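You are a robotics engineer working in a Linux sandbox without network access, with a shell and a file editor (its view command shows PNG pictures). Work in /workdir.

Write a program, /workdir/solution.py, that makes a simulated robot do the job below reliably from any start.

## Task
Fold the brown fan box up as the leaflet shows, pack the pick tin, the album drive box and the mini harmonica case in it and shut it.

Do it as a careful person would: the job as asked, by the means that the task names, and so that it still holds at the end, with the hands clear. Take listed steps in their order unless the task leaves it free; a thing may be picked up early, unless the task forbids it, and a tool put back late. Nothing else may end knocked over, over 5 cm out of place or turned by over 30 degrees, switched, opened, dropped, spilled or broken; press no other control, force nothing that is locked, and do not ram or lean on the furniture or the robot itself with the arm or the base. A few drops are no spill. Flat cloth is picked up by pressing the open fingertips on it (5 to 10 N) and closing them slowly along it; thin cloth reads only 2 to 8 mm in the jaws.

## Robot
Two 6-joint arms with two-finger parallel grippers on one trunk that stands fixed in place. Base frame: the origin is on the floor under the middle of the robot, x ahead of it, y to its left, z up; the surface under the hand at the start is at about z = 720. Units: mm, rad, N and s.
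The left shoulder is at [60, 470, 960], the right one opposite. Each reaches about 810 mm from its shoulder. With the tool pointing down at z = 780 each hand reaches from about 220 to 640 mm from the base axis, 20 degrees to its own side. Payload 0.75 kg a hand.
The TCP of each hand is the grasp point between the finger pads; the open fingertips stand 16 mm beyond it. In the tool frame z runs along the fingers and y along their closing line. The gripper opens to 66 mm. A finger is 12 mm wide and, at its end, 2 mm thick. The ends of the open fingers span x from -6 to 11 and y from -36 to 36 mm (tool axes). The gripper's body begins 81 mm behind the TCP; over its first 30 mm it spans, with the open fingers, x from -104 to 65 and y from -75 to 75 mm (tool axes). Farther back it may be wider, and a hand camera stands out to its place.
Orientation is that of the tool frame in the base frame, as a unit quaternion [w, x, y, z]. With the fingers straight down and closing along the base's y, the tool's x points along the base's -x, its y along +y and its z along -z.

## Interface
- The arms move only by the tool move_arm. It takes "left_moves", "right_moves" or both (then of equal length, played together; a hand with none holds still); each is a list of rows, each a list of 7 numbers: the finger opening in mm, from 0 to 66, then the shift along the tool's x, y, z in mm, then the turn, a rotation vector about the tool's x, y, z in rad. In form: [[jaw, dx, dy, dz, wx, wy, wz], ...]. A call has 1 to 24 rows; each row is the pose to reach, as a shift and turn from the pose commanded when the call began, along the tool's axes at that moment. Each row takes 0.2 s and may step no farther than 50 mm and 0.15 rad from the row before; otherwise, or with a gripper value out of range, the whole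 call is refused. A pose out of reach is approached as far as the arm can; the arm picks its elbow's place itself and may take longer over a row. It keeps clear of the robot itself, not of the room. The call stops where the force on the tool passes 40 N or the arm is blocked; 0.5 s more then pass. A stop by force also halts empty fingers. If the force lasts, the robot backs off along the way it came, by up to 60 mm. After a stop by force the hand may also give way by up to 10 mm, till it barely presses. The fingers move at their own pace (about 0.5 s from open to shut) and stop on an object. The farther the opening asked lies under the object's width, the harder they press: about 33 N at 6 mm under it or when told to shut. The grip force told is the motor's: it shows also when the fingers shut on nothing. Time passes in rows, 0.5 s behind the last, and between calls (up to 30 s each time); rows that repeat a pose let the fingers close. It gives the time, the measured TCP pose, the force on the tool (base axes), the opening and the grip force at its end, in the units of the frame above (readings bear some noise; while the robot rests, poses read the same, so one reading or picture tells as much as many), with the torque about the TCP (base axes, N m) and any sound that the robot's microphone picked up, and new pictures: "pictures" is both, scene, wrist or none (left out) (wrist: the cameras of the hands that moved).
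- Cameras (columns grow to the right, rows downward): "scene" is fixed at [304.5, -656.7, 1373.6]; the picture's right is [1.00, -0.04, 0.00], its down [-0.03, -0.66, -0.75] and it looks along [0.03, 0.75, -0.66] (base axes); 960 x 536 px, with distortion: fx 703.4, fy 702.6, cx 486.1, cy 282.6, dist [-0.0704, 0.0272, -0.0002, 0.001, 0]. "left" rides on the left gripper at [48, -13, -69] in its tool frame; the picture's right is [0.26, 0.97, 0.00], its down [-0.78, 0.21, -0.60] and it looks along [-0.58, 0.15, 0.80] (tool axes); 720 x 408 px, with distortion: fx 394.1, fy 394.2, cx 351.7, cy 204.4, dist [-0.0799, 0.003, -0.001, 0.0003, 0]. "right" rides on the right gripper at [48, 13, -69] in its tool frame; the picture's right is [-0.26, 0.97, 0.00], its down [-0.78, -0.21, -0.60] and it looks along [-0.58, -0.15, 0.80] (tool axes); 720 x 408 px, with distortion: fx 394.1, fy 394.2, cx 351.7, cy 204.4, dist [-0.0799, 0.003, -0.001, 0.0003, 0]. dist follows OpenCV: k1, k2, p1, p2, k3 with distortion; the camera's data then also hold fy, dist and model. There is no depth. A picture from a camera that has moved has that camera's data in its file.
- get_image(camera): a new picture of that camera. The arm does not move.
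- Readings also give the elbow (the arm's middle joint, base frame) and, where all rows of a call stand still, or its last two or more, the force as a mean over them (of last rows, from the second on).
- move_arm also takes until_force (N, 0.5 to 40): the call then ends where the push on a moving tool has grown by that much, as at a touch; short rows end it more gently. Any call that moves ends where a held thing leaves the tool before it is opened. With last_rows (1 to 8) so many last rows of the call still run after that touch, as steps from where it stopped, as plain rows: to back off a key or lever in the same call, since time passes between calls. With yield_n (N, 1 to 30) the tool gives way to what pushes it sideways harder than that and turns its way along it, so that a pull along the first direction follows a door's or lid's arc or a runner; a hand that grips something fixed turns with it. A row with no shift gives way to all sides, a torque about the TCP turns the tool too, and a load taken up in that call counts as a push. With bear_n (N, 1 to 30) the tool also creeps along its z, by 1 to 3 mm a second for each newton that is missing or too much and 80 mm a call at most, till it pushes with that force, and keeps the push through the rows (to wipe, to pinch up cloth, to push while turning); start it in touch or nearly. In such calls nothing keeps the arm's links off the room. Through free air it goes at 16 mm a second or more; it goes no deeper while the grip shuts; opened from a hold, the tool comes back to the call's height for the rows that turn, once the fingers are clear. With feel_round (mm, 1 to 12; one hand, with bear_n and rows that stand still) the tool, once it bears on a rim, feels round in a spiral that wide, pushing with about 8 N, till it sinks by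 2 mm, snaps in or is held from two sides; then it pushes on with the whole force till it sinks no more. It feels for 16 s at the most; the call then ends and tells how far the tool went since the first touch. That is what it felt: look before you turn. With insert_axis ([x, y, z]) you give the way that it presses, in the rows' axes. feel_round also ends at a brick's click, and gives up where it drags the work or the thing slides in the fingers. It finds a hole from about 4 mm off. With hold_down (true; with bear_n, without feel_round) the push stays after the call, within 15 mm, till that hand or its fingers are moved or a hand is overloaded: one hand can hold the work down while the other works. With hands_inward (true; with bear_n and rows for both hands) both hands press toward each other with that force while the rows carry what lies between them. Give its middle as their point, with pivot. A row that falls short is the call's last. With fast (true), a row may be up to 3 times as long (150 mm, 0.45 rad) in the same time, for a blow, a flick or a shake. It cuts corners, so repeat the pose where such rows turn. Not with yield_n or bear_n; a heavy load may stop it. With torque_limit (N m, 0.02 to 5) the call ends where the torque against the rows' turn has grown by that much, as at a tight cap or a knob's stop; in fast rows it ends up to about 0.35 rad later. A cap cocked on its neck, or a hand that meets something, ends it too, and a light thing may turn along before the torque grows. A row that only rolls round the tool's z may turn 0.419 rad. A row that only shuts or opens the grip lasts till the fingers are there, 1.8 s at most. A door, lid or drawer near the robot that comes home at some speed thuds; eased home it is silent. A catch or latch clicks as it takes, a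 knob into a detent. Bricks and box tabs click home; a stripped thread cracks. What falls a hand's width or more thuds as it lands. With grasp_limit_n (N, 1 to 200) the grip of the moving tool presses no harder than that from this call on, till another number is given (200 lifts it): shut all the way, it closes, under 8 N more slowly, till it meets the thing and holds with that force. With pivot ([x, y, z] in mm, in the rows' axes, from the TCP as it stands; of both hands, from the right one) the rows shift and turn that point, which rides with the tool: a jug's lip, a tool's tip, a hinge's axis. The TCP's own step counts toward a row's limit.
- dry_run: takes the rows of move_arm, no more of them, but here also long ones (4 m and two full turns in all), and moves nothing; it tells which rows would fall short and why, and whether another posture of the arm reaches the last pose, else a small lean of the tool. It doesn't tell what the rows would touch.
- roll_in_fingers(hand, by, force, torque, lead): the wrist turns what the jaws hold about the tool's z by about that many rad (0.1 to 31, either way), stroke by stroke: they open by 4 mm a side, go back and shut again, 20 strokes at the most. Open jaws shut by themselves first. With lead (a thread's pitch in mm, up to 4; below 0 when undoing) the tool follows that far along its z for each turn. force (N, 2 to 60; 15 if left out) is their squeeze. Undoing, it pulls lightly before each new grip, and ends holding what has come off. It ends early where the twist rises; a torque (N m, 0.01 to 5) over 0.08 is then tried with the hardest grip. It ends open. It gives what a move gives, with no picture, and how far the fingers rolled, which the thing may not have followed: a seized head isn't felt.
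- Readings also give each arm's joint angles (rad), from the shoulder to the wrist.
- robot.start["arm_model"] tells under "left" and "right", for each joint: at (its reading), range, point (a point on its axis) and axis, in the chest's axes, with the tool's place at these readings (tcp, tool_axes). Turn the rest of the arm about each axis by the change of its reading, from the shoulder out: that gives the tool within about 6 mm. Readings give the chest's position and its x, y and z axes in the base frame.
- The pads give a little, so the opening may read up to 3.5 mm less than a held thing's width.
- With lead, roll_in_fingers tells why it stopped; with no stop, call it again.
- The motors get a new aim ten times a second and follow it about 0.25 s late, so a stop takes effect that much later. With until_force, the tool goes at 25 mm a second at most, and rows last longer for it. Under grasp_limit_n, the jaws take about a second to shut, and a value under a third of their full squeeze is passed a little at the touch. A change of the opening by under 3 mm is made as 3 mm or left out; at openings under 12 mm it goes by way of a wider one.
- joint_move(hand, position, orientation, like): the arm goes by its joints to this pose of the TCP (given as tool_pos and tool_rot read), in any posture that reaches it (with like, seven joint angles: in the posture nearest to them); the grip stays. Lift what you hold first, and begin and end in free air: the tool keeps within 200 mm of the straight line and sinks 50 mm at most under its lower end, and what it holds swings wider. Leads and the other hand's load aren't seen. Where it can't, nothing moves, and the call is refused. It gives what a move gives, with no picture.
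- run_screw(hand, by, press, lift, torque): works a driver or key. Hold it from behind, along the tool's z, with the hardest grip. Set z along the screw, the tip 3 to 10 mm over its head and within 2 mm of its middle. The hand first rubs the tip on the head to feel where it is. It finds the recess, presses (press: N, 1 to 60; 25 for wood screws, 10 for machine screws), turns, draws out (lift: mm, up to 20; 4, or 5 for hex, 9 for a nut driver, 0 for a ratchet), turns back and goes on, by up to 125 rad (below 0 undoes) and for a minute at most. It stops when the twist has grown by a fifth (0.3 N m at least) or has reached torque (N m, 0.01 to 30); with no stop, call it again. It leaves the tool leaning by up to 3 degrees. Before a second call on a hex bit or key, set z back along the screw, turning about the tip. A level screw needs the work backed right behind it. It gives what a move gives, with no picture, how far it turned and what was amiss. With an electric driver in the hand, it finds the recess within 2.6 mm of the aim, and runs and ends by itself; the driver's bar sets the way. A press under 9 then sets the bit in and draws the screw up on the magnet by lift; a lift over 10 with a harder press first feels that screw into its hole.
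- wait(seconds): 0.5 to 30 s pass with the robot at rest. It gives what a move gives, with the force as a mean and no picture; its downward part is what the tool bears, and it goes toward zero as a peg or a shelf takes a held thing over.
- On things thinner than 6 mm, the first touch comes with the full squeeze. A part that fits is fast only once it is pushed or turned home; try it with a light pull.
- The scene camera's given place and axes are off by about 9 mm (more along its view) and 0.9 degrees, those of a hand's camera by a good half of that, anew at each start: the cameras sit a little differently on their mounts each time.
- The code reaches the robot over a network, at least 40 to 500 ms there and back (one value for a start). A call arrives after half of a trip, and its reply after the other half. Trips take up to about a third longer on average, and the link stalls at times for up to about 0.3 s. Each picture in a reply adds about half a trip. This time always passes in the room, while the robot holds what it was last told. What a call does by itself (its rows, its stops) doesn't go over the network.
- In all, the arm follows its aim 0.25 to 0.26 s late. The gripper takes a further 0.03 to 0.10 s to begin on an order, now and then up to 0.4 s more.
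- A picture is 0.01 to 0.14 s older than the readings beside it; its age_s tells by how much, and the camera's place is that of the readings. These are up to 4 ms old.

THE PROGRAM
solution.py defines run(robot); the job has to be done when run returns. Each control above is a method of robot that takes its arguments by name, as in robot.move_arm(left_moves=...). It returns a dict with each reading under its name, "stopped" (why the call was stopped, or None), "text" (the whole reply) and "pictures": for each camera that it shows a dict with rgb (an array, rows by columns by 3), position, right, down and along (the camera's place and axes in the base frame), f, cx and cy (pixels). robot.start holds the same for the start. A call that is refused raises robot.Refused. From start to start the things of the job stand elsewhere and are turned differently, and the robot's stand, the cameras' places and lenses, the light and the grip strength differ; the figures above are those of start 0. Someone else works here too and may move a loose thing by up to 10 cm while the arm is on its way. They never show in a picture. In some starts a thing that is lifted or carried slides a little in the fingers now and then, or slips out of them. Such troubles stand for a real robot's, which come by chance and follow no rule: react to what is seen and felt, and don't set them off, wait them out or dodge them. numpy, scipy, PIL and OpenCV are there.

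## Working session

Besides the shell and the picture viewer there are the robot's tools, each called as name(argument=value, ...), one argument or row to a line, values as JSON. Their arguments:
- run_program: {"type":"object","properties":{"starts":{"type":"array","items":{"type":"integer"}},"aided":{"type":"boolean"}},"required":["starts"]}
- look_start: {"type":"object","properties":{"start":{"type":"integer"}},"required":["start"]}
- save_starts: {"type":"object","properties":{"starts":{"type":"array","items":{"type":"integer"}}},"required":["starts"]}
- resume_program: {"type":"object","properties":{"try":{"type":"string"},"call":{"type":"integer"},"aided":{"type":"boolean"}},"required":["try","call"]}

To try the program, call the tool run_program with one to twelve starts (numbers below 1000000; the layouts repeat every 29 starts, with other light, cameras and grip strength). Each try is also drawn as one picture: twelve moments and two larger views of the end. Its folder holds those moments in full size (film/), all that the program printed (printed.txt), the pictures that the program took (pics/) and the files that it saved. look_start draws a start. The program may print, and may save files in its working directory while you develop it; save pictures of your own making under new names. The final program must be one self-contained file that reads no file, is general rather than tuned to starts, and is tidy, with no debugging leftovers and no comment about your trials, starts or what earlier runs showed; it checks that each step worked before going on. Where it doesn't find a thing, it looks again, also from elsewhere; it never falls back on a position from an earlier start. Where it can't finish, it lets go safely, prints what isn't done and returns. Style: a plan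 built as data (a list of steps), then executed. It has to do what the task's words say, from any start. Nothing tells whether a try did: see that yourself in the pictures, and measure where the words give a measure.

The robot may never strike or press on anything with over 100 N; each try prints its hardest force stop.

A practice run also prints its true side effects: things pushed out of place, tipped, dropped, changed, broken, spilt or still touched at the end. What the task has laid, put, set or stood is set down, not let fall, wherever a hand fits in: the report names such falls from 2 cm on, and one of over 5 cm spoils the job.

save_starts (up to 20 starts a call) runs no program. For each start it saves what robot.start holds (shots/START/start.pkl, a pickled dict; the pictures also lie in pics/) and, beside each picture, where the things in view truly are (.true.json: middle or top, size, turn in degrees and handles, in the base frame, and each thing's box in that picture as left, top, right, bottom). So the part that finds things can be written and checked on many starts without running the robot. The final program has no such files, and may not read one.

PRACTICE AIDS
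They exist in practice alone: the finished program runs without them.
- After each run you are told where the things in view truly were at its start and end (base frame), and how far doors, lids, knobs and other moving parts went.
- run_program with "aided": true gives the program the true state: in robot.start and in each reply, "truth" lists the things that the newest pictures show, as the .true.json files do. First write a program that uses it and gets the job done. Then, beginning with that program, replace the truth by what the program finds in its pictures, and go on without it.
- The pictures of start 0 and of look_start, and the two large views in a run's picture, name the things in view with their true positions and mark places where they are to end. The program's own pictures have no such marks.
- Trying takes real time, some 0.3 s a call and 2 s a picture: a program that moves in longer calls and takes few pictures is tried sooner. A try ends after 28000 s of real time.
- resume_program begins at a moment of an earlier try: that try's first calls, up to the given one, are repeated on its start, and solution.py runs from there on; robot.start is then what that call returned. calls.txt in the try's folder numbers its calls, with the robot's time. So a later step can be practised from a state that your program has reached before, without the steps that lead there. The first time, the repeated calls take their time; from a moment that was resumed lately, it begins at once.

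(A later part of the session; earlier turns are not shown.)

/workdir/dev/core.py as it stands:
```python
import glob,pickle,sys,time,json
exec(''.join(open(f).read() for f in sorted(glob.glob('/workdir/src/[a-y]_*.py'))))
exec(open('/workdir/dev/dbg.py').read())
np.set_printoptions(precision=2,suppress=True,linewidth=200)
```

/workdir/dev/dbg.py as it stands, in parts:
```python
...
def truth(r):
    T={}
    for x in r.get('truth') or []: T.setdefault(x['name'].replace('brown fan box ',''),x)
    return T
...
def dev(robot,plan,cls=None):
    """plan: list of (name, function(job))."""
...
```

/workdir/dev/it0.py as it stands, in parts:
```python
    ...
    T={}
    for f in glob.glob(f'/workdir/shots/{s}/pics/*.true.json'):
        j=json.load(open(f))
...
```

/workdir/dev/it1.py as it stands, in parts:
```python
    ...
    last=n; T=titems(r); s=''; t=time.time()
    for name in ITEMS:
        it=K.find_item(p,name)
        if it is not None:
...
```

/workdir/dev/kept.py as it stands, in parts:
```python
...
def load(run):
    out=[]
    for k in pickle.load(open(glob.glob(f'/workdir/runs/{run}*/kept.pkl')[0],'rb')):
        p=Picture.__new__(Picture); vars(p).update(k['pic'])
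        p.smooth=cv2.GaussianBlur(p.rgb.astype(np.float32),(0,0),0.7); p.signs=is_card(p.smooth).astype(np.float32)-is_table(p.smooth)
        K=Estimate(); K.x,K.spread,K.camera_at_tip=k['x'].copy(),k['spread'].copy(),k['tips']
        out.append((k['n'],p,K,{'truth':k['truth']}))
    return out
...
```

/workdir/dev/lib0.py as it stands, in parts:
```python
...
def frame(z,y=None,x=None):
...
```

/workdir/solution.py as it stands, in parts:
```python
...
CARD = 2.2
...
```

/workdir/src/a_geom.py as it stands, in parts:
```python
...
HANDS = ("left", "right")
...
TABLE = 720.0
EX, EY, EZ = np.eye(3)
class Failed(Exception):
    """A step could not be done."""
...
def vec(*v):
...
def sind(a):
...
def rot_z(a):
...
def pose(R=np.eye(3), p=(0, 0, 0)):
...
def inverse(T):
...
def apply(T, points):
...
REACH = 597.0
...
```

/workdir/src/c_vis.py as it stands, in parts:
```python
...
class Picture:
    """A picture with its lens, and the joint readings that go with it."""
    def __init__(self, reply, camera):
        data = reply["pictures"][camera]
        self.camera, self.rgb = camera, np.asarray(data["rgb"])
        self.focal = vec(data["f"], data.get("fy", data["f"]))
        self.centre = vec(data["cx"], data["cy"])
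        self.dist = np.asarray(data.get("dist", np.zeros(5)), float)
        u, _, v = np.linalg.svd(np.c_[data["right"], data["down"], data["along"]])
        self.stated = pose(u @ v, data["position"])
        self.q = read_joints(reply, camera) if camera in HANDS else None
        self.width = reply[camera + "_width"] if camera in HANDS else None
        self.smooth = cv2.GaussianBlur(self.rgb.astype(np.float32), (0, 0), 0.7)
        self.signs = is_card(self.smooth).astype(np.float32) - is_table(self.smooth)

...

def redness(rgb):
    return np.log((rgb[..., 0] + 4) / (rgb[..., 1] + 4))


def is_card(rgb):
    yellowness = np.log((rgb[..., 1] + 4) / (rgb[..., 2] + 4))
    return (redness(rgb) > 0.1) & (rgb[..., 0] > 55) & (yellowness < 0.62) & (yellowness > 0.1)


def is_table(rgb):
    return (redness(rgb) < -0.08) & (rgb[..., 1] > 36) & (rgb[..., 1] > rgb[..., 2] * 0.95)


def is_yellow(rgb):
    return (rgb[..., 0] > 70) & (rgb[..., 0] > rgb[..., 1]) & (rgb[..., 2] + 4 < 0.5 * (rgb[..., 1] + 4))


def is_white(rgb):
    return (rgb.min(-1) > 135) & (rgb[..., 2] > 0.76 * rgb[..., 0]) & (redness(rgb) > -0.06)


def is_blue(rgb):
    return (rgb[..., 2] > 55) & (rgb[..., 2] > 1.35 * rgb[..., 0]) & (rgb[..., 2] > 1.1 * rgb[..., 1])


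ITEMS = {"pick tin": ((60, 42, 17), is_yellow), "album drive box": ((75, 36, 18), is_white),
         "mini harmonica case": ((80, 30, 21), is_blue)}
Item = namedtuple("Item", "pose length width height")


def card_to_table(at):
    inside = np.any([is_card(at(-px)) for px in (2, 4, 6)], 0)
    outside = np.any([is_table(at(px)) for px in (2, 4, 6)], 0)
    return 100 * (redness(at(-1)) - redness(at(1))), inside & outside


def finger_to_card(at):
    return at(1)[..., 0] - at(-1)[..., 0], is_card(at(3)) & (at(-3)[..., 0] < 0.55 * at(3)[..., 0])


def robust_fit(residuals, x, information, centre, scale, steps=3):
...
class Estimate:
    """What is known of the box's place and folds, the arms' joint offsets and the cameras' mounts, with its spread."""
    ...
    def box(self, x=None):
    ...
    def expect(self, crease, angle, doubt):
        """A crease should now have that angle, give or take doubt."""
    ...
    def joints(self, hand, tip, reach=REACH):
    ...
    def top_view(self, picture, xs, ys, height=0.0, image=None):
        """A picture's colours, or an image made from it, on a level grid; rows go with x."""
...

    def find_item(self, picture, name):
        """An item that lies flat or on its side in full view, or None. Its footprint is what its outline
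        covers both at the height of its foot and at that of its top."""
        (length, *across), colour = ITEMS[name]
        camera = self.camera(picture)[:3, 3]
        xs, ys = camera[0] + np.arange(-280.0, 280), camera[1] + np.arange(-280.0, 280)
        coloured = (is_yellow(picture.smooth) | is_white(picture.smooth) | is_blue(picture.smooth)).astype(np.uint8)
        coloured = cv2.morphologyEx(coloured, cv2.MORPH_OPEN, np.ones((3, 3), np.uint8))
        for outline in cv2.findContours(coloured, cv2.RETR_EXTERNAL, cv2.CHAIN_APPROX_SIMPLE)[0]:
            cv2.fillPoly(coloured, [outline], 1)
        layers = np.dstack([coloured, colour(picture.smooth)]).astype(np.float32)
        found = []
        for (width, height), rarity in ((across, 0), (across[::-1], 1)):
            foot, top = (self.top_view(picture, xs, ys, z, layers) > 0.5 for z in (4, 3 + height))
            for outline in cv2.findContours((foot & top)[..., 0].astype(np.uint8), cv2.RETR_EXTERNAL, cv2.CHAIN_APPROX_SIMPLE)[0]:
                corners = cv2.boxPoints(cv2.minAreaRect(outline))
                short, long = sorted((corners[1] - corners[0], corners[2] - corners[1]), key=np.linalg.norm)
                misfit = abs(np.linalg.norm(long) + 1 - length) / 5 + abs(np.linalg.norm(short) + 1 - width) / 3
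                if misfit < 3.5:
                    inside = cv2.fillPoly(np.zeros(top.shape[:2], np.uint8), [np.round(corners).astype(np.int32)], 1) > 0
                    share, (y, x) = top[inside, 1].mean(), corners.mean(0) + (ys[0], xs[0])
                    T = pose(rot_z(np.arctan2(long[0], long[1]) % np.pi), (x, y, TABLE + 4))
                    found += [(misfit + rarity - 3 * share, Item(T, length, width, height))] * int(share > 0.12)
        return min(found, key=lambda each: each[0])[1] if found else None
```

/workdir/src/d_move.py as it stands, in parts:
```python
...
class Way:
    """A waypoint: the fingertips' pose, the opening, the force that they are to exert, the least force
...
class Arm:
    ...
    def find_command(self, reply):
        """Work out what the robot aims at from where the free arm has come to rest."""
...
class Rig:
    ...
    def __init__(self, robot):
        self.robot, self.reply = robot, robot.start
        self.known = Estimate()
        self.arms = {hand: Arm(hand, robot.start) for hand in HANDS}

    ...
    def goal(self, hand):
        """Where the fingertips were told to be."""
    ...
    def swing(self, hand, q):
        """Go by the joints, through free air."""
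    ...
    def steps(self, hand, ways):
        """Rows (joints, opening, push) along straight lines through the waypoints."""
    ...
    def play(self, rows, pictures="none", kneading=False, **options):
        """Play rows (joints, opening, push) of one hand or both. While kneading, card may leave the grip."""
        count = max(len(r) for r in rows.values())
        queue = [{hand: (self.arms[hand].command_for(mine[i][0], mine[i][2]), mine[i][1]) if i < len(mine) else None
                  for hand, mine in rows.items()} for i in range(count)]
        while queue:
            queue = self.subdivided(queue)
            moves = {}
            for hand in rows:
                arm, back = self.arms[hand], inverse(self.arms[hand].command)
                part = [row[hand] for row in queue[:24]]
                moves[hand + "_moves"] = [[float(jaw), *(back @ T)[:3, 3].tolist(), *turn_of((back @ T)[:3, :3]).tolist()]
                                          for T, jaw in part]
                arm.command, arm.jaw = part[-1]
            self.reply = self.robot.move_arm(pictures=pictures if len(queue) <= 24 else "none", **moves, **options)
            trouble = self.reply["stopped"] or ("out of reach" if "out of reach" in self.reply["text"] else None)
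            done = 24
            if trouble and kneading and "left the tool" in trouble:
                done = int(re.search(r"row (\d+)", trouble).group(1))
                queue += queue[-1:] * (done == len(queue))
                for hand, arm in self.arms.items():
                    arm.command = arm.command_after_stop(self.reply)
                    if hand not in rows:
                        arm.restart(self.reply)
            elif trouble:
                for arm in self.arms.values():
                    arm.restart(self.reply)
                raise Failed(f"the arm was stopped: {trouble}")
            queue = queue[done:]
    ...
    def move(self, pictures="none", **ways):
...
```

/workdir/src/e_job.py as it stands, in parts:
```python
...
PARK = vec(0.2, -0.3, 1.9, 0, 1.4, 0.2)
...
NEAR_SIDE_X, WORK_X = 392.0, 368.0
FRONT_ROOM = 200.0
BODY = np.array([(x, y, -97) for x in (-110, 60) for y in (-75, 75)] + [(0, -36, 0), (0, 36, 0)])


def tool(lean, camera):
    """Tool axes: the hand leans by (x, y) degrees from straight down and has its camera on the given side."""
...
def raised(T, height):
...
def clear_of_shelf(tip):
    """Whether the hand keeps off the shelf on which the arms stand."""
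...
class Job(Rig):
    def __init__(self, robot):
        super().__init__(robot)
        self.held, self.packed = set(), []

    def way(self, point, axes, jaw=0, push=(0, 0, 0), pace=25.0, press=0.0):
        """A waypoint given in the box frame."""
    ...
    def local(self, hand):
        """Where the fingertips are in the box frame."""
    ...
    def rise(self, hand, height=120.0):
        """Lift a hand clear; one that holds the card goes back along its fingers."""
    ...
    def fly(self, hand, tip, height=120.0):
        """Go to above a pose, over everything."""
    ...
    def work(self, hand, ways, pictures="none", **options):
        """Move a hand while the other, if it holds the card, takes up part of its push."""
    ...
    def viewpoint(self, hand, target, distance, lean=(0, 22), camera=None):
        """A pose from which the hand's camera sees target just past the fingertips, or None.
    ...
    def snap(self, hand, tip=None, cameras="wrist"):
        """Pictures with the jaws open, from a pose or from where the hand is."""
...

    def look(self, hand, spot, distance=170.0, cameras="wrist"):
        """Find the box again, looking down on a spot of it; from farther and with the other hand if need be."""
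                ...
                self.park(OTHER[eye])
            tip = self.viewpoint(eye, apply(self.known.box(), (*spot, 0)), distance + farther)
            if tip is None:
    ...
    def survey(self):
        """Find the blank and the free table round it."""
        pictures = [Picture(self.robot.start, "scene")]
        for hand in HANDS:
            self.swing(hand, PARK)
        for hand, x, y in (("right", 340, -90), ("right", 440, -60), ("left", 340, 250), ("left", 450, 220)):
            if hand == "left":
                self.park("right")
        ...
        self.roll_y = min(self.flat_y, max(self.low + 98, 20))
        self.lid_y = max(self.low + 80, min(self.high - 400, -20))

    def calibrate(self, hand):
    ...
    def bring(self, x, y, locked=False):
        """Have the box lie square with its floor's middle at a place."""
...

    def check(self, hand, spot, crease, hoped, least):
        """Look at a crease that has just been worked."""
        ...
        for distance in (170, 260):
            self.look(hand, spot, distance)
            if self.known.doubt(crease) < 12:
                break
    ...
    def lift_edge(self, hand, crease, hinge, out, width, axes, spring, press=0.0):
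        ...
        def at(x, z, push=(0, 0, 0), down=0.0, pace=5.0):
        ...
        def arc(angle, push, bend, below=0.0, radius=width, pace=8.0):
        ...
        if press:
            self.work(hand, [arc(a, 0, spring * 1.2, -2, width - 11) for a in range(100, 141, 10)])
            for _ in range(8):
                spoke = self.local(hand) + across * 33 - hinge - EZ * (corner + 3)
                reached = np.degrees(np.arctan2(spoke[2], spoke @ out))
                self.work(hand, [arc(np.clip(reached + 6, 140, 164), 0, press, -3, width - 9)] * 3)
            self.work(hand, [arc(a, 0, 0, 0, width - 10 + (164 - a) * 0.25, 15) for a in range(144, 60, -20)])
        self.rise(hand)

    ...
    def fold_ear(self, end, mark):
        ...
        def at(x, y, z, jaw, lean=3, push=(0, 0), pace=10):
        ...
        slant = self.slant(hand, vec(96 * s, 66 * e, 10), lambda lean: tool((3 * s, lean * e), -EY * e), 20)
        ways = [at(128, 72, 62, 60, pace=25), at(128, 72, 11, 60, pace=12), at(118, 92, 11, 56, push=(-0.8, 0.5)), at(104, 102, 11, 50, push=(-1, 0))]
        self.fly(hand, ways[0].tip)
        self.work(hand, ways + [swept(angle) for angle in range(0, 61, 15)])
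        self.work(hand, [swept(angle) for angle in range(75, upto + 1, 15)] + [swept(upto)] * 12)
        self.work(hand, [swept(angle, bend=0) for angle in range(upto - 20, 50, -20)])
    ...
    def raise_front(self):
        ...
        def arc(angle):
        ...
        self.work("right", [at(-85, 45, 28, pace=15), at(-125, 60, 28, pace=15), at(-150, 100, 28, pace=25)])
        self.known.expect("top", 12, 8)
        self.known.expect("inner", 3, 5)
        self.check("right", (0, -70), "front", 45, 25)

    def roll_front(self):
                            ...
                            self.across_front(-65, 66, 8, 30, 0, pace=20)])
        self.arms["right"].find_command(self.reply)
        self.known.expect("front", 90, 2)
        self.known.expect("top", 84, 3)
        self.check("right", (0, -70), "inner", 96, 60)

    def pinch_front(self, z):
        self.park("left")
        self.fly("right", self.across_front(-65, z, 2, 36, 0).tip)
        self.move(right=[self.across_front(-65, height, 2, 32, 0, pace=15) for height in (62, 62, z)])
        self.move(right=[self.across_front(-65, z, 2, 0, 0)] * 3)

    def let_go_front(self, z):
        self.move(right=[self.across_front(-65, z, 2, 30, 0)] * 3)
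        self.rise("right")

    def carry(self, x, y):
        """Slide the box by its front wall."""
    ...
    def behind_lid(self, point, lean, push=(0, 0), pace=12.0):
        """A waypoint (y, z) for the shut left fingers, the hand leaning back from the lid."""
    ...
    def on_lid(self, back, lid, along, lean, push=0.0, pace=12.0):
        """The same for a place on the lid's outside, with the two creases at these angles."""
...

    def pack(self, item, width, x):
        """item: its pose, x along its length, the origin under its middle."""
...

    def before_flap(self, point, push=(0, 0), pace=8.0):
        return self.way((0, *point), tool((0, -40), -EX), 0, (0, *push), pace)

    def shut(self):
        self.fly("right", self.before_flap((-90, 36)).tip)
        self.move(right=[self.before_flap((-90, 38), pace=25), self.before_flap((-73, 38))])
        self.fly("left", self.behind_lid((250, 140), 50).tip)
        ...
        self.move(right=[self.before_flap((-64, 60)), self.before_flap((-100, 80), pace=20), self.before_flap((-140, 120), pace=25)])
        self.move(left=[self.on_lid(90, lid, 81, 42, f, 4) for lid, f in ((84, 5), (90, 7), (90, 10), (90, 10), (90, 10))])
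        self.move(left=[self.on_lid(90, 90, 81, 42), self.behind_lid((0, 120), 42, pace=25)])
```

View /tmp/m.png

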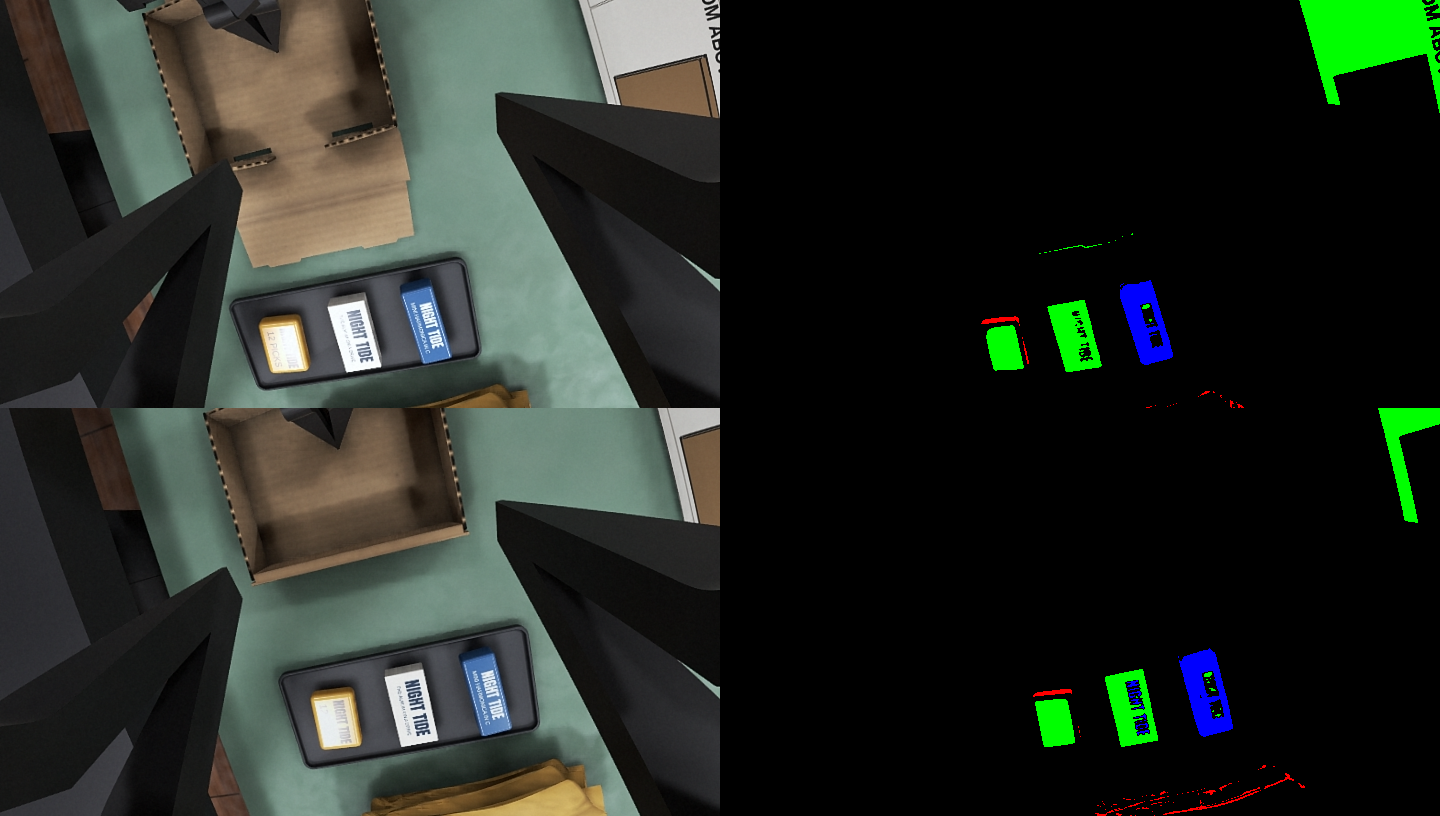

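```bash
cd /workdir/dev && cat > it3.py <<'EOF'
from core import *
ims=[];rows=[]
for s in range(29):
  for f in sorted(glob.glob(f'/workdir/shots/{s}/pics/*.true.json')):
    T={}
    for x in json.load(open(f))['things']: T.setdefault(x['name'],x)
    im=cv2.imread(f.replace('.true.json','.png')); sm=cv2.GaussianBlur(im[...,::-1].astype(np.float32),(0,0),0.7)
    def crop(n,m=0.3):
        l,t,r,b=T[n]['box']; return sm[int(t+(b-t)*m):int(b-(b-t)*m)+1,int(l+(r-l)*m):int(r-(r-l)*m)+1].reshape(-1,3)
    yel=lambda c:np.log((c[...,1]+4)/(c[...,2]+4))
    if all(n in T and 'box' in T[n] for n in ('pick tin','album drive box','mini harmonica case')) and 'scene' in f:
        c=sm[is_card(sm)]; 
        if 'box' in T.get('brown fan box',{}): c=crop('brown fan box',0.1); c=c[is_card(c)]
        t=crop('pick tin',0.2); a=crop('album drive box'); h=crop('mini harmonica case')
        t=t[t[:,0]>np.median(t[:,0])]; a=a[a[:,0]>np.median(a[:,0])]; h=h[(h[:,2]-h[:,0])>np.median(h[:,2]-h[:,0])]
        print(s,'card',np.median(c,0).round(),np.percentile(yel(c),[50,98]).round(2),'tin',np.median(t,0).round(),np.median(yel(t)).round(2),'alb',np.median(a,0).round(),'har',np.median(h,0).round())
EOF
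python it3.py; cat > it4.py <<'EOF'
from kept import *
for n,p,K,r in load('058'):
    if n==234:
        for x,y in ((312,300),(315,320),(335,285),(360,310),(340,310),(350,120),(420,60),(450,130),(500,380),(405,260)): c=p.smooth[y,x]; print((x,y),c.round(),np.log((c[1]+4)/(c[2]+4)).round(2),redness(c).round(2))
        break
EOF
python it4.py
```

```text
0 card [166. 134. 102.] [0.26 0.28] tin [230. 186.  90.] 0.69 alb [232. 225. 223.] har [ 71. 104. 156.]
1 card [128.  99.  76.] [0.26 0.28] tin [206. 161.  79.] 0.68 alb [213. 206. 205.] har [ 74.  97. 135.]
2 card [202. 163. 118.] [0.32 0.34] tin [253. 234. 197.] 0.17 alb [255. 255. 255.] har [179. 182. 194.]
3 card [183. 137.  96.] [0.34 0.36] tin [44. 32. 22.] 0.35 alb [243. 234. 221.] har [147. 158. 182.]
5 card [162. 133.  99.] [0.29 0.31] tin [156. 119.  61.] 0.65 alb [210. 208. 202.] har [ 88. 113. 147.]
6 card [204. 170. 131.] [0.25 0.28] tin [246. 205. 107.] 0.62 alb [253. 252. 252.] har [ 99. 131. 181.]
7 card [151. 135. 108.] [0.22 0.23] tin [218. 198. 130.] 0.44 alb [236. 246. 248.] har [ 96. 142. 197.]
8 card [163. 126.  93.] [0.29 0.31] tin [238. 189.  96.] 0.66 alb [249. 243. 236.] har [107. 129. 167.]
9 card [204. 166. 122.] [0.3  0.32] tin [244. 199. 113.] 0.55 alb [253. 252. 246.] har [133. 153. 183.]
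10 card [191. 158. 120.] [0.27 0.29] tin [244. 203.  99.] 0.68 alb [249. 246. 239.] har [ 95. 121. 161.]
11 card [179. 149. 114.] [0.26 0.28] tin [213. 172.  86.] 0.66 alb [225. 222. 219.] har [ 78. 110. 157.]
12 card [153. 134. 100.] [0.28 0.29] tin [187. 164.  91.] 0.6 alb [199. 215. 212.] har [ 76. 110. 148.]
13 card [198. 156. 117.] [0.27 0.31] tin [249. 209. 119.] 0.57 alb [198. 192. 194.] har [129. 149. 188.]
14 card [170. 143. 114.] [0.22 0.24] tin [203. 164.  94.] 0.55 alb [239. 243. 248.] har [19. 19. 22.]
15 card [180. 159. 122.] [0.26 0.29] tin [227. 217. 174.] 0.21 alb [227. 234. 237.] har [ 93. 133. 179.]
16 card [148. 114.  86.] [0.27 0.29] tin [229. 182.  89.] 0.7 alb [232. 225. 221.] har [ 83. 113. 160.]
17 card [174. 141. 106.] [0.28 0.29] tin [215. 171.  79.] 0.76 alb [224. 220. 217.] har [ 85. 116. 155.]
20 card [186. 157. 125.] [0.22 0.24] tin [232. 193. 106.] 0.59 alb [247. 248. 250.] har [102. 139. 196.]
21 card [198. 159. 121.] [0.27 0.28] tin [254. 247. 115.] 0.75 alb [254. 254. 255.] har [ 86. 137. 212.]
22 card [197. 166. 124.] [0.28 0.3 ] tin [241. 204. 106.] 0.66 alb [246. 248. 249.] har [111. 151. 196.]
23 card [165. 134.  99.] [0.29 0.3 ] tin [211. 167.  88.] 0.66 alb [247. 248. 247.] har [ 83. 117. 159.]
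24 card [165. 136. 104.] [0.26 0.27] tin [209. 163.  80.] 0.71 alb [235. 232. 227.] har [ 86. 118. 167.]
26 card [175. 140. 104.] [0.29 0.3 ] tin [241. 194.  90.] 0.75 alb [254. 254. 247.] har [48. 64. 89.]
27 card [174. 136. 105.] [0.25 0.27] tin [192. 136.  63.] 0.75 alb [206. 190. 187.] har [ 80. 105. 151.]
28 card [142. 110.  82.] [0.29 0.31] tin [202. 157.  91.] 0.54 alb [219. 211. 204.] har [ 87. 107. 139.]
(312, 300) [137. 113.  67.] 0.5 0.19
(315, 320) [90. 81. 71.] 0.13 0.1
(335, 285) [141. 103.  44.] 0.81 0.3
(360, 310) [46. 43. 42.] 0.03 0.06
(340, 310) [212. 210. 210.] -0.0 0.01
(350, 120) [84. 69. 54.] 0.23 0.19
(420, 60) [41. 31. 21.] 0.33 0.23
(450, 130) [124. 113.  93.] 0.19 0.08
(500, 380) [88. 64. 29.] 0.72 0.3
(405, 260) [93. 91. 88.] 0.03 0.01
```

```bash
cd /workdir/dev && cat > it5.py <<'EOF'
from core import *
R=[]
for s in range(29):
  for f in sorted(glob.glob(f'/workdir/shots/{s}/pics/*.png')):
    sm=cv2.GaussianBlur(cv2.imread(f)[...,::-1].astype(np.float32),(0,0),0.7)
    t=sm[(redness(sm)<-0.08)&(sm[...,1]>60)&(sm[...,1]>sm[...,2])]; 
    T={x['name']:x for x in json.load(open(f.replace('.png','.true.json')))['things']}
    if len(t)<3000 or 'box' not in T.get('brown fan box',{}): print(s,f[-9:],len(t)); continue
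    l,tt,r,b=np.maximum(T['brown fan box']['box'],0); c=sm[tt:b,l:r].reshape(-1,3); c=c[(redness(c)>0.03)&(c[:,0]>70)]
    if len(c)<500: continue
    t=np.median(t,0); c=np.median(c,0); yel=lambda c:np.log((c[...,1]+4)/(c[...,2]+4))
    R.append((redness(t),yel(t),redness(c),yel(c),redness(c)-redness(t),yel(c)-yel(t),t[1],c[0]/t[1]))
print(len(R)); print(np.percentile(R,[0,10,50,90,100],axis=0))
EOF
python it5.py | tail -7
```

```text
26 right.png 76288
73
[[ -0.27   0.08   0.11   0.2    0.31   0.1   98.57   1.06]
 [ -0.2    0.11   0.16   0.24   0.34   0.11 106.26   1.16]
 [ -0.17   0.15   0.21   0.27   0.38   0.12 127.48   1.34]
 [ -0.12   0.2    0.26   0.32   0.39   0.13 147.02   1.5 ]
 [ -0.09   0.23   0.28   0.35   0.41   0.15 162.52   1.64]]
```

```bash
cd /workdir && python - <<'EOF'
p='src/c_vis.py'; s=open(p).read()
s=s.replace("self.smooth = cv2.GaussianBlur(self.rgb.astype(np.float32), (0, 0), 0.7)","self.smooth = balanced(cv2.GaussianBlur(self.rgb.astype(np.float32), (0, 0), 0.7))")
a=s.index('def redness(rgb):'); b=s.index('def card_to_table(at):')
s=s[:a]+'''def redness(rgb):
    return np.log((rgb[..., 0] + 4) / (rgb[..., 1] + 4))


def yellowness(rgb):
    return np.log((rgb[..., 1] + 4) / (rgb[..., 2] + 4))


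def balanced(rgb):
    """A picture without its camera's colour cast, going by the green of the table."""
    green = rgb[(yellowness(rgb) - redness(rgb) > 0.18) & (redness(rgb) < -0.03) & (yellowness(rgb) > 0) & (rgb[..., 1] > 50)]
    if len(green) < 3000:
        return rgb
    table = np.median(green, 0)
    return rgb * np.exp(np.clip([-0.17 - redness(table), 0, yellowness(table) - 0.15], -0.12, 0.12)).astype(np.float32)


def is_card(rgb):
    return (redness(rgb) > 0.08) & (rgb[..., 0] > 50) & (np.abs(yellowness(rgb) - 0.3) < 0.2)


def is_table(rgb):
    return (redness(rgb) < -0.08) & (rgb[..., 1] > 36) & (yellowness(rgb) > 0)


def is_yellow(rgb):
    return (rgb[..., 0] > 70) & (redness(rgb) > 0) & (yellowness(rgb) > 0.48)


def is_white(rgb, least=135):
    return (rgb.min(-1) > least) & (yellowness(rgb) < 0.17) & (np.abs(redness(rgb) - 0.02) < 0.1)


def is_blue(rgb):
    return (rgb[..., 2] > 55) & (yellowness(rgb) < -0.13) & (redness(rgb) < -0.06)


ITEMS = {"pick tin": ((60, 42, 17), is_yellow), "album drive box": ((75, 36, 18), is_white),
         "mini harmonica case": ((80, 30, 21), is_blue)}
Item = namedtuple("Item", "pose length width height")


'''+s[b:]
a=s.index('    def find_item(self')
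s=s[:a]+'''    def footprints(self, picture, white):
        """The rectangles (corners x, y) on which bright or coloured things stand, each with the share that every
        item's colour has of it. A footprint is what an outline covers at the height of both its foot and its top."""
        camera, rgb = self.camera(picture)[:3, 3], picture.smooth
        xs, ys = camera[0] + np.arange(-280.0, 280), camera[1] + np.arange(-280.0, 280)
        layers = np.dstack([is_yellow(rgb), is_white(rgb, white), is_blue(rgb)]).astype(np.float32)
        solid = cv2.morphologyEx(cv2.morphologyEx(layers.max(2), cv2.MORPH_OPEN, np.ones((2, 2))), cv2.MORPH_CLOSE, np.ones((7, 7)))
        foot, top = (self.top_view(picture, xs, ys, z, solid) > 0.5 for z in (8, 22))
        colours = np.nan_to_num(self.top_view(picture, xs, ys, 22, layers))
        for outline in cv2.findContours((foot & top).astype(np.uint8), cv2.RETR_EXTERNAL, cv2.CHAIN_APPROX_SIMPLE)[0]:
            if 700 < cv2.contourArea(cv2.convexHull(outline)) < 4500:
                corners = cv2.boxPoints(cv2.minAreaRect(outline))
                inside = cv2.fillPoly(np.zeros(top.shape, np.uint8), [np.round(corners).astype(np.int32)], 1) > 0
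                yield corners[:, ::-1] + (xs[0], ys[0]), colours[inside].mean(0)

    def find_items(self, picture):
        """The items that lie in full view, flat or on their sides."""
        found = []
        for white in (90, 135, 190):
            for corners, shares in self.footprints(picture, white):
                short, long = sorted((corners[1] - corners[0], corners[2] - corners[1]), key=np.linalg.norm)
                T = pose(rot_z(np.arctan2(long[1], long[0]) % np.pi), (*corners.mean(0), TABLE + 4))
                for share, (name, (length, *across)) in zip(shares, ITEMS.items()):
                    for (width, height), rarity in ((across, 0), (across[::-1], 1)):
                        misfit = abs(np.linalg.norm(long) + 1 - length) / 5 + abs(np.linalg.norm(short) + 1 - width) / 3
                        if misfit < 3.2 and share + 0.4 * shares[1] > 0.25:
                            found.append((misfit + rarity - 3 * share, name, Item(T, length, width, height)))
        items = {}
        for _, name, item in sorted(found, key=lambda each: each[0]):
            if name not in items and all(np.linalg.norm((item.pose - other.pose)[:3, 3]) > 15 for other in items.values()):
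                items[name] = item
        return items
'''
s=s.replace('''ITEMS = {"pick tin": ((60, 42, 17), is_yellow), "album drive box": ((75, 36, 18), is_white),
         "mini harmonica case": ((80, 30, 21), is_blue)}''','''ITEMS = {"pick tin": (60, 42, 17), "album drive box": (75, 36, 18), "mini harmonica case": (80, 30, 21)}  # yellow, white, blue''').replace("def is_white(rgb, least=135):","def is_white(rgb, least):")
open(p,'w').write(s)
p='dev/kept.py'; s=open(p).read()
s=s.replace("p.smooth=cv2.GaussianBlur(p.rgb.astype(np.float32),(0,0),0.7)","p.smooth=balanced(cv2.GaussianBlur(p.rgb.astype(np.float32),(0,0),0.7))"); open(p,'w').write(s)
p='dev/it1.py'; s=open(p).read()
s=s.replace("    for name in ITEMS:\n        it=K.find_item(p,name)","    F=K.find_items(p)\n    for name in ITEMS:\n        it=F.get(name)"); open(p,'w').write(s)
EOF
cd dev; python it1.py 057 058
```

```text
11  pic [-17.  20.] -1 w42 alb [-17.  13.] 0 w36 min [-17.  13.] -1 w30 0.3s
37  pic - alb - min - 0.2s
39  pic - alb - min - 0.2s
42  pic - alb - min - 0.2s
44  pic - alb - min - 0.2s
157  pic - alb - min - 0.2s
159  pic [-2.  1.] 1 w42 alb [-4. -3.] 0 w36 min [-3. -4.] 1 w30 0.2s
173  pic [70.  6.] 6 w42 alb - min [-4. -1.] 0 w30 0.2s
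175  pic [-2.  0.] 2 w42 alb [-4. -5.] 0 w36 min [-3. -6.] 1 w30 0.2s
173  pic - alb - min - 0.2s
182  pic [-2.  5.] -0 w42 alb [-3. -1.] 0 w36 min [-2. -5.] 1 w30 0.2s
184  pic [-2. -1.] 0 w42 alb [-3. -3.] 0 w36 min [-3. -4.] 0 w30 0.2s
193  pic - alb [66.  2.] 5 w36 min - 0.2s
195  pic [-3.  1.] 1 w42 alb [-4. -2.] 1 w36 min [-3. -3.] 1 w30 0.2s
205  pic - alb - min [-3.  1.] 1 w30 0.2s
218  pic [-7. -3.] -13 w42 alb [-3. -4.] 0 w36 min [-4. -5.] 1 w30 0.2s
232  pic [-3. -1.] -0 w42 alb [-4. -4.] 0 w36 min [-4. -4.] 0 w30 0.2s
234  pic [-2.  0.] -0 w42 alb [-3. -3.] 0 w36 min [-3. -4.] 1 w30 0.2s
```

```bash
cd /workdir && python - <<'EOF'
p='src/c_vis.py'; s=open(p).read()
s=s.replace("if misfit < 3.2 and share + 0.4 * shares[1] > 0.25:","if misfit < 3.2 and share > 0.04 and share + 0.4 * shares[1] > 0.25:")
open(p,'w').write(s)

p='src/d_move.py'; s=open(p).read()
s=s.replace('''        self.known = Estimate()
''','''        self.known, self.clicks = Estimate(), 0
''')
s=s.replace('''            trouble = self.reply["stopped"] or''','''            self.clicks += str(self.reply.get("heard")).count("click")
            trouble = self.reply["stopped"] or''')
open(p,'w').write(s)

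p='src/e_job.py'; s=open(p).read()
s=s.replace("self.held, self.packed = set(), []","self.held, self.last_seen = set(), {}")
s=s.replace('''            for _ in range(8):
                spoke = self.local(hand) + across * 33 - hinge - EZ * (corner + 3)
                reached = np.degrees(np.arctan2(spoke[2], spoke @ out))
                self.work(hand, [arc(np.clip(reached + 6, 140, 164), 0, press, -3, width - 9)] * 3)
''','''            for _ in range(8):
                spoke = self.local(hand) + across * 33 - hinge - EZ * (corner + 3)
                reached = np.degrees(np.arctan2(spoke[2], spoke @ out))
                radius += 0.5 * np.clip(width - 10 - np.hypot(spoke[2], spoke @ out), -6, 3)
                self.work(hand, [arc(np.clip(reached + 6, 140, 164), 0, press, -3, radius)] * 3)
''').replace('''            self.work(hand, [arc(a, 0, spring * 1.2, -2, width - 11) for a in range(100, 141, 10)])
''','''            radius = width - 14
            self.work(hand, [arc(a, 0, spring * 1.2, -2, radius) for a in range(100, 141, 10)])
''')
s=s.replace('''    def look(self, hand, spot, distance=170.0, cameras="wrist"):''','''    def look(self, hand, spot, distance=170.0, cameras="wrist", **stance):''')
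s=s.replace("(*spot, 0)), distance + farther)","(*spot, 0)), distance + farther, **stance)")
s=s.replace('''    def check(self, hand, spot, crease, hoped, least):''','''    def check(self, hand, spot, crease, hoped, least, **stance):''').replace("            self.look(hand, spot, distance)\n","            self.look(hand, spot, distance, **stance)\n")
s=s.replace('''        pictures = [Picture(self.robot.start, "scene")]
        for hand in HANDS:
            self.swing(hand, PARK)
''','''        for hand in HANDS:
            self.swing(hand, PARK)
        self.known, pictures = Estimate(), [Picture(self.robot.get_image(camera="scene"), "scene")]
''')
s=s.replace('''        self.lid_y = max(self.low + 80, min(self.high - 400, -20))
''','''        self.lid_y = max(self.low + 90, min(self.high - 400, -20))
        self.pack_y = max(self.lid_y, min(self.high - 340, -60))
''')
# ears: entry for a half-folded ear
s=s.replace('''at(104, 102, 11, 50, push=(-1, 0))]
''','''at(104, 102, 11, 50, push=(-1, 0))]
        if self.known.angle(crease) > 20:
            ways = [at(116, 100, 62, 20, pace=25), at(116, 100, 11, 20, pace=12)]
''')
s=s.replace('''        self.known.expect("top", 12, 8)
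        self.known.expect("inner", 3, 5)
''','''        self.known.expect("top", 2, 3)
        self.known.expect("inner", 13, 4)
''')
a=s.index('        self.arms["right"].find_command(self.reply)'); b=s.index('    def pinch_front')
s=s[:a]+'''        self.arms["right"].find_command(self.reply)
        for crease, angle in (("top", 82), ("inner", 98), ("front ear+", 90), ("front ear-", 90)):
            self.known.expect(crease, angle, 3)
        self.check("right", (0, -70), "front", 90, 82)

    def lock_front(self):
        """Unless the tabs have clicked into the floor, press on the front wall's top till they do."""
        R = tool((0, -3), EY)
        for x in (0, 35, -35):
            if self.clicks < 2:
                self.fly("right", self.way((x, -64, 0), R).tip)
                self.move(right=[self.way((x, -64, 62), R), self.way((x, -64, 51), R, pace=4)]
                          + [self.way((x, -64, 50), R, push=-EZ * force) for force in (5, 10, 15, 15, 15, 0)])
                self.look("right", (0, -40))

'''+s[b:]
a=s.index('    def pack(self'); b=s.index('    def before_flap')
s=s[:a]+'''    # ---- packing

    def contents(self):
        """Look into the box. Gives the items that lie in it, with their corners in the box frame."""
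        inside = {}
        for name, item in self.known.find_items(self.look("right", (0, -10))[0]).items():
            self.last_seen[name] = item
            corners = apply(inverse(self.known.box()) @ item.pose,
                            [(a * item.length / 2, b * item.width / 2, 0) for a in (-1, 1) for b in (-1, 1)])
            if np.abs(corners[:, :2].mean(0)).max() < 69:
                inside[name] = corners
        return inside

    def grip(self, item):
        """The fingertips' pose for taking an item across its width, leaning sideways no more than need be."""
        for way_round in (1, -1):
            ahead, across = item.pose[:3, :2].T * way_round
            for side in sorted(range(-20, 21, 4), key=abs):
                tip = pose(tool(across[:2] * side - ahead[:2] * PACK_LEAN, ahead),
                           item.pose[:3, 3] + EZ * (5 + (item.width + 10) / 2 * abs(sind(side))))
                if self.known.joints("right", tip, REACH - 4) is not None and clear_of_shelf(tip):
                    return tip
        raise Failed("the item lies out of reach")

    def hover(self, name):
        """Go over where an item was last seen, and follow it if it has moved. Gives it once it is between the fingers."""
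        for _ in range(4):
            if name not in self.last_seen:
                break
            aimed = self.last_seen.pop(name)
            item = self.known.find_items(self.snap("right", raised(self.grip(aimed), 85))[0]).get(name)
            if item:
                self.last_seen[name] = item
                if np.linalg.norm((item.pose - aimed.pose)[:3, 3]) < 12:
                    return item
        return None

    def seek(self, name):
        """Find an item, from as many places as it takes, and end over it."""
        spots = [(x, self.low + y, distance) for y, distance in ((-40, 240), (-110, 200), (40, 220)) for x in (380, 490, 290)]
        for x, y, distance in spots:
            item = self.hover(name)
            if item:
                return item
            tip = self.viewpoint("right", vec(x, y, TABLE), distance, (0, 14))
            if tip is not None:
                self.last_seen.update(self.known.find_items(self.snap("right", tip)[0]))
        raise Failed(f"the {name} is not to be seen")

    def slot(self, item, others):
        """Where in the box the fingers have room to put an item: its x, and the height of what it will lie on."""
        xs = np.arange(ROW_END - item.width / 2, item.width / 2 - ROW_END - 3, -1)
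        gaps = np.min([xs * 0 + 11] + [np.maximum(c[:, 0].min() - xs, xs - c[:, 0].max()) - item.width / 2 for c in others], 0)
        return (xs[gaps.argmax()], CARD) if gaps.max() > 2 else (0, CARD + 21)

    def pack(self, name):
        def stowed(corners):
            return np.abs(corners[:, 0]).max() < 76 and corners[:, 1].min() > -54

        self.bring(WORK_X + 6, self.pack_y, True)
        inside = self.contents()
        if name not in inside or not stowed(inside.pop(name)):
            item = self.seek(name)
            self.take(item, *self.slot(item, inside.values()))
            inside = self.contents()
            if name not in inside or not stowed(inside[name]):
                raise Failed(f"the {name} does not lie in the box as it should")

    def take(self, item, x, floor):
        """Lift an item over the front wall and set it down in the box."""
        tip, R = self.grip(item), tool((0, -PACK_LEAN), EY)
        depth, jaw = tip[2, 3] - item.pose[2, 3], min(item.width + 18, 66)

        def over(z, jaw=0, pace=25.0, y=4):
            return self.way((x, y, depth + z), R, jaw, pace=pace)

        self.move(right=[Way(raised(tip, 45), jaw), Way(raised(tip, 24), jaw), Way(tip, jaw, pace=8), Way(tip, jaw)])
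        self.play({"right": self.steps("right", [Way(tip, 0)] * 7)}, grasp_limit_n=20)
        if not -6 < self.reply["right_width"] - item.width < 4:
            raise Failed("the fingers missed the item")
        self.move(right=[Way(raised(tip, 8), pace=6), Way(raised(tip, 72)), over(74)])
        self.move(right=[over(floor + 22, pace=15), over(floor - 1, pace=6), over(floor - 1)])
        self.move(right=[over(floor - 1, item.width + 5)] * 4)
        self.move(right=[over(30, item.width + 5, 10, 2), over(110, item.width + 5, y=-10)])

    # ---- shutting

'''+s[b:]
s=s.replace('''    def shut(self):
''','''    def shut(self):
        self.bring(WORK_X + 6, self.pack_y, True)
''')
s=s.replace("((84, 5), (90, 7), (90, 10), (90, 10), (90, 10))","((84, 4), (89, 4), (89, 4), (89, 4))").replace("[self.on_lid(90, 90, 81, 42), self.behind_lid((0, 120), 42, pace=25)])",'''[self.on_lid(90, 89, 81, 42), self.behind_lid((0, 120), 42, pace=25)])
        for crease in ("back", "flap", "wing+", "wing-"):
            self.known.expect(crease, 89, 3)
        self.check("right", (0, 0), "lid", 90, 85, lean=(-10, 0), camera=-EX)

    def withdraw(self):
        """Let go of what the fingers hold, and bring both hands clear."""
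        for hand in reversed(HANDS):
            try:
                if self.arms[hand].jaw < self.reply[hand + "_width"] - 3:
                    self.move(**{hand: [Way(self.goal(hand), min(self.reply[hand + "_width"] + 12, 66))] * 4})
                self.held.add(hand)
                self.rise(hand)
            except Failed:
                pass
            self.swing(hand, PARK)
''')
s=s.replace("FRONT_ROOM = 200.0\n","FRONT_ROOM = 200.0\nPACK_LEAN, ROW_END = 12.0, 66.0\n")
open(p,'w').write(s)
open('src/z_plan.py','w').write('''

PLAN = [
    ("find the flat box", Job.survey),
    ("turn it square to the robot", Job.place_blank),
    ("fold up the left side", Job.fold_side, "-"),
    ("fold up the right side", Job.fold_side, "+"),
    ("turn in the left back ear", Job.fold_ear, "back", "-"),
    ("turn in the right back ear", Job.fold_ear, "back", "+"),
    ("turn in the left front ear", Job.fold_ear, "front", "-"),
    ("turn in the right front ear", Job.fold_ear, "front", "+"),
    ("raise the front wall", Job.raise_front),
    ("roll it over the ears", Job.roll_front),
    ("lock its tabs", Job.lock_front),
    ("fold the right wing", Job.crease_wing, "+"),
    ("fold the left wing", Job.crease_wing, "-"),
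    ("fold the flap", Job.crease_flap),
    ("raise the back wall", Job.raise_back),
    *((f"pack the {name}", Job.pack, name) for name in ITEMS),
    ("shut the lid", Job.shut),
    ("bring the hands clear", Job.withdraw),
]
''')
open('dev/k3.py','w').write('''
SH=dict(zip([p[0] for p in PLAN],'survey place s- s+ be- be+ fe- fe+ front roll lock w+ w- flap back tin album harm shut clear'.split()))
def mk(p):
    def f(g):
        if not hasattr(g,'pack_y') and hasattr(g,'lid_y'): g.pack_y=g.lid_y
        for k in range(3):
            try:
                p[1](g,*p[2:])
                if p[1] is Job.survey: print('room',g.low,g.high,g.ahead)
                return
            except Failed as e:
                print('!! FAILED',SH[p[0]],e); g.withdraw()
        raise RuntimeError('gave up')
    return SH[p[0]],f
def run(robot): dev(robot,[mk(p) for p in PLAN])
''')
EOF
sed -i 's/\[a-y\]_/[a-z]_/' dev/mk.py dev/core.py && python dev/mk.py k3.py 058 w+ lock
```

```text
resume 058_start0 call 234
```

resume_program(
  try="058_start0",
  call=234,
  aided=true,
)

```text
start 0: the program ran to its end; ended at 719 s after 121 calls; force stops 0; side effects: none; picture: runs/059_start0/film.png
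truly, at the start (base frame, mm): brown fan box middle [345.0, 195.0, 721.0], turned 152.0 degrees; pick tin middle [312.0, -200.0, 732.0], turned -94.0 degrees; brown fan box inside top [344.0, 193.0, 723.0], turned 152.0 degrees; album drive box middle [386.0, -200.0, 733.0], turned -90.0 degrees; mini harmonica case middle [456.0, -200.0, 734.0], turned -86.0 degrees; merchandise tray middle [384.0, -200.0, 725.0], turned -90.0 degrees; folded tour t-shirt middle [431.0, -391.0, 772.0], turned -90.0 degrees; folded tour t-shirt middle [427.0, -389.0, 751.0], turned -89.0 degrees; brown fan box back wall middle [301.0, 113.0, 721.0], turned to -0.0 degrees (shut 90.0, open 0.0); brown fan box left lid wing middle [346.0, -15.0, 721.0], turned to 0.0 degrees (shut 90.0, open 0.0); folded tour t-shirt middle [427.0, -395.0, 730.0], turned -91.0 degrees; brown fan box right back ear middle [204.0, 166.0, 721.0], turned to 0.0 degrees (shut 90.0, open 0.0); brown fan box left back ear middle [398.0, 61.0, 721.0], turned to 0.0 degrees (shut 90.0, open 0.0); brown fan box right side middle [248.0, 247.0, 721.0], turned to 0.0 degrees (shut 90.0, open 0.0); brown fan box left side middle [443.0, 143.0, 721.0], turned to -0.0 degrees (shut 90.0, open 0.0); brown fan box lid middle [259.0, 35.0, 721.0], turned to -0.0 degrees (shut 90.0, open 0.0)
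truly, at the end (base frame, mm): brown fan box middle [391.0, -17.0, 721.0], turned 1.0 degrees; pick tin middle [430.0, -11.0, 731.0], turned -90.0 degrees; brown fan box inside top [391.0, -16.0, 723.0], turned 1.0 degrees; album drive box middle [386.0, -200.0, 733.0], turned -90.0 degrees; mini harmonica case middle [456.0, -200.0, 734.0], turned -86.0 degrees; brown fan box wall top middle [393.0, -83.0, 770.0], turned to 86.7 degrees (shut 90.0, open 0.0); brown fan box inner wall middle [393.0, -79.0, 746.0], turned to 92.4 degrees (shut 90.0, open 0.0); brown fan box front wall middle [393.0, -87.0, 746.0], turned to 89.4 degrees (shut 90.0, open 0.0); brown fan box right side middle [478.0, -15.0, 746.0], turned to 90.4 degrees (shut 90.0, open 0.0); brown fan box right lid wing middle [466.0, 118.0, 817.0], turned to 102.8 degrees (shut 90.0, open 0.0); brown fan box lid middle [388.0, 128.0, 803.0], turned to 9.2 degrees (shut 90.0, open 0.0); brown fan box right back ear middle [449.0, 51.0, 745.0], turned to 87.4 degrees (shut 90.0, open 0.0); brown fan box left side middle [305.0, -19.0, 746.0], turned to 90.1 degrees (shut 90.0, open 0.0); brown fan box left lid wing middle [310.0, 115.0, 817.0], turned to 102.4 degrees (shut 90.0, open 0.0); brown fan box left back ear middle [330.0, 49.0, 745.0], turned to 86.4 degrees (shut 90.0, open 0.0); brown fan box back wall middle [389.0, 70.0, 738.0], turned to 41.7 degrees (shut 90.0, open 0.0)
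truly, parts that move: brown fan box back wall turns from 90 (shut) to 0 (open) degrees: -0 at the start, -1 to 90.5 on the way, 41.7 at the end; brown fan box left lid wing turns from 90 (shut) to 0 (open) degrees: 0 at the start, 0 to 172 on the way, 102.4 at the end; brown fan box right back ear turns from 90 (shut) to 0 (open) degrees: 0 at the start, -78.9 to 156.7 on the way, 87.4 at the end; brown fan box left back ear turns from 90 (shut) to 0 (open) degrees: 0 at the start, -78.6 to 156.1 on the way, 86.4 at the end; brown fan box right side turns from 90 (shut) to 0 (open) degrees: 0 at the start, 0 to 161 on the way, 90.4 at the end; brown fan box left side turns from 90 (shut) to 0 (open) degrees: -0 at the start, -0 to 160.8 on the way, 90.1 at the end; brown fan box lid turns from 90 (shut) to 0 (open) degrees: -0 at the start, -0.5 to 24.1 on the way, 9.2 at the end; brown fan box front wall turns from 90 (shut) to 0 (open) degrees: 0 at the start, -0.2 to 90.5 on the way, 89.4 at the end
-5 
287 l [-20 205  12] e[ 6  7 -4] F[-1  2  6] w66 | w-=170 box[-8  0] -5 
288 l [-20 205  11] e[ 7  7 -4] F[1 1 6] w66 | w-=172 box[-8  0] -5 
294 l [-77 200  55] e[0 2 1] F[ 5 -3 -4] w66 | w-=103 box[-8  1] -5 
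   see l77/0/13   off[-2.9 -0.2] 0.7 w+=97±25(103) top=76±3(87)
== flap @ 297
301 l [-11 222  35] e[-11 -21   0] F[ 0  0 -6] w66 | flap=9 
305 l [ -5 235  35] e[ -5 -12   0] F[ 3  4 -6] w66 | flap=57 
306 l [ -4 267  19] e[-4  0  1] F[2 0 2] w66 | flap=26 
308 l [ -4 216  33] e[-4 -3 -1] F[-6  8  3] w66 | flap=83 
309 l [  2 220 122] e[2 1 2] F[ 1  0 -5] w66 | flap=40 
   see l- NO 
   see l- NO 
   see l100/0/3   off[-3.2 -0.6] 0.7 w+=97±25(103) flap=45±4(40) top=76±3(87)
   see s312/0/2   off[-5.4 -1.5] 0.7 w+=97±25(103) top=76±3(87)
== back @ 313
318 r [  0 -67  26] e[ 0 -2 -1] F[-1 -2  5] w9 | inner=94 box[6 2] -1 tilt 1 
   see l213/2/2   off[-5.7 -1.9] 0.7 top=75±3(86) w+=97±25(103)
332 l [ -2 208  65] e[-2  0 -1] F[-4  2  2] w0 r [  3 -64  16] e[3 1 2] F[-5 -7  2] w8 | lid=12 back=16 box[11  3] -1 tilt 5 
333 l [ -2  43 144] e[-2  0  0] F[-4  6  4] w0 | back=90 box[11  3] -1 tilt 5 
334 l [ -1  27 135] e[-1  2 -3] F[-3  6  1] w0 | lid=24 flap=39 box[12  2] -0 tilt 4 
336 l [  1 258 151] e[1 1 0] F[ 6 -3 -4] w0 | lid=10 back=46 box[9 4] -0 tilt 3 
337 r [  1 -64  13] e[ 1  1 -1] F[-3 -2  1] w30 | back=42 box[9 3] 0 
   see r160/0/1   off[-5.2 -3. ] 0.3 top=73±3(87) w+=97±25(103) inner=96±25(92) flap=42±6(38)
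== tin @ 341
   see r157/1/1   off[-4.4 -2.6] 0.3 top=72±2(87) inner=96±25(92) w+=97±25(103)
   see r167/0/3   off[-6.3 -2.2] 0.3 top=71±2(87) inner=96±25(92) w+=97±25(103)
ev
    snap(name); print('==',name,'@',tap.n); f(g)
    ~~~~^^^^^^
  File "solution.py", line 1526, in snap
    def snap(name): states[name]=pickle.dumps(dict(n=tap.n,step=name,known=g.known.__dict__,arms={h:a.__dict__ for h,a in g.arms.items()},G=tap.G,seen=tap.seen,job={k:v for k,v in g.__dict__.items() if k not in('robot','reply','known','arms')}))
                                 ~~~~~~~~~~~~^^^^^^^^^^^^^^^^^^^^^^^^^^^^^^^^^^^^^^^^^^^^^^^^^^^^^^^^^^^^^^^^^^^^^^^^^^^^^^^^^^^^^^^^^^^^^^^^^^^^^^^^^^^^^^^^^^^^^^^^^^^^^^^^^^^^^^^^^^^^^^^^^^^^^^^^^^^^^^^^^^^^^^^^^^^^^^^^^^^^^^^^^^^^^^^^^^^^^^^^
_pickle.PicklingError: Can't pickle <class '<run_path>.Item'>: import of module '<run_path>' failed

{'s-': 90, 'fe-': 89, 'be-': 86, 's+': 91, 'be+': 87, 'fe+': 89, 'inner': 94, 'top': 87, 'front': 90, 'w+': 103, 'w-': 103, 'flap': 39, 'lid': 10, 'back': 42}
```

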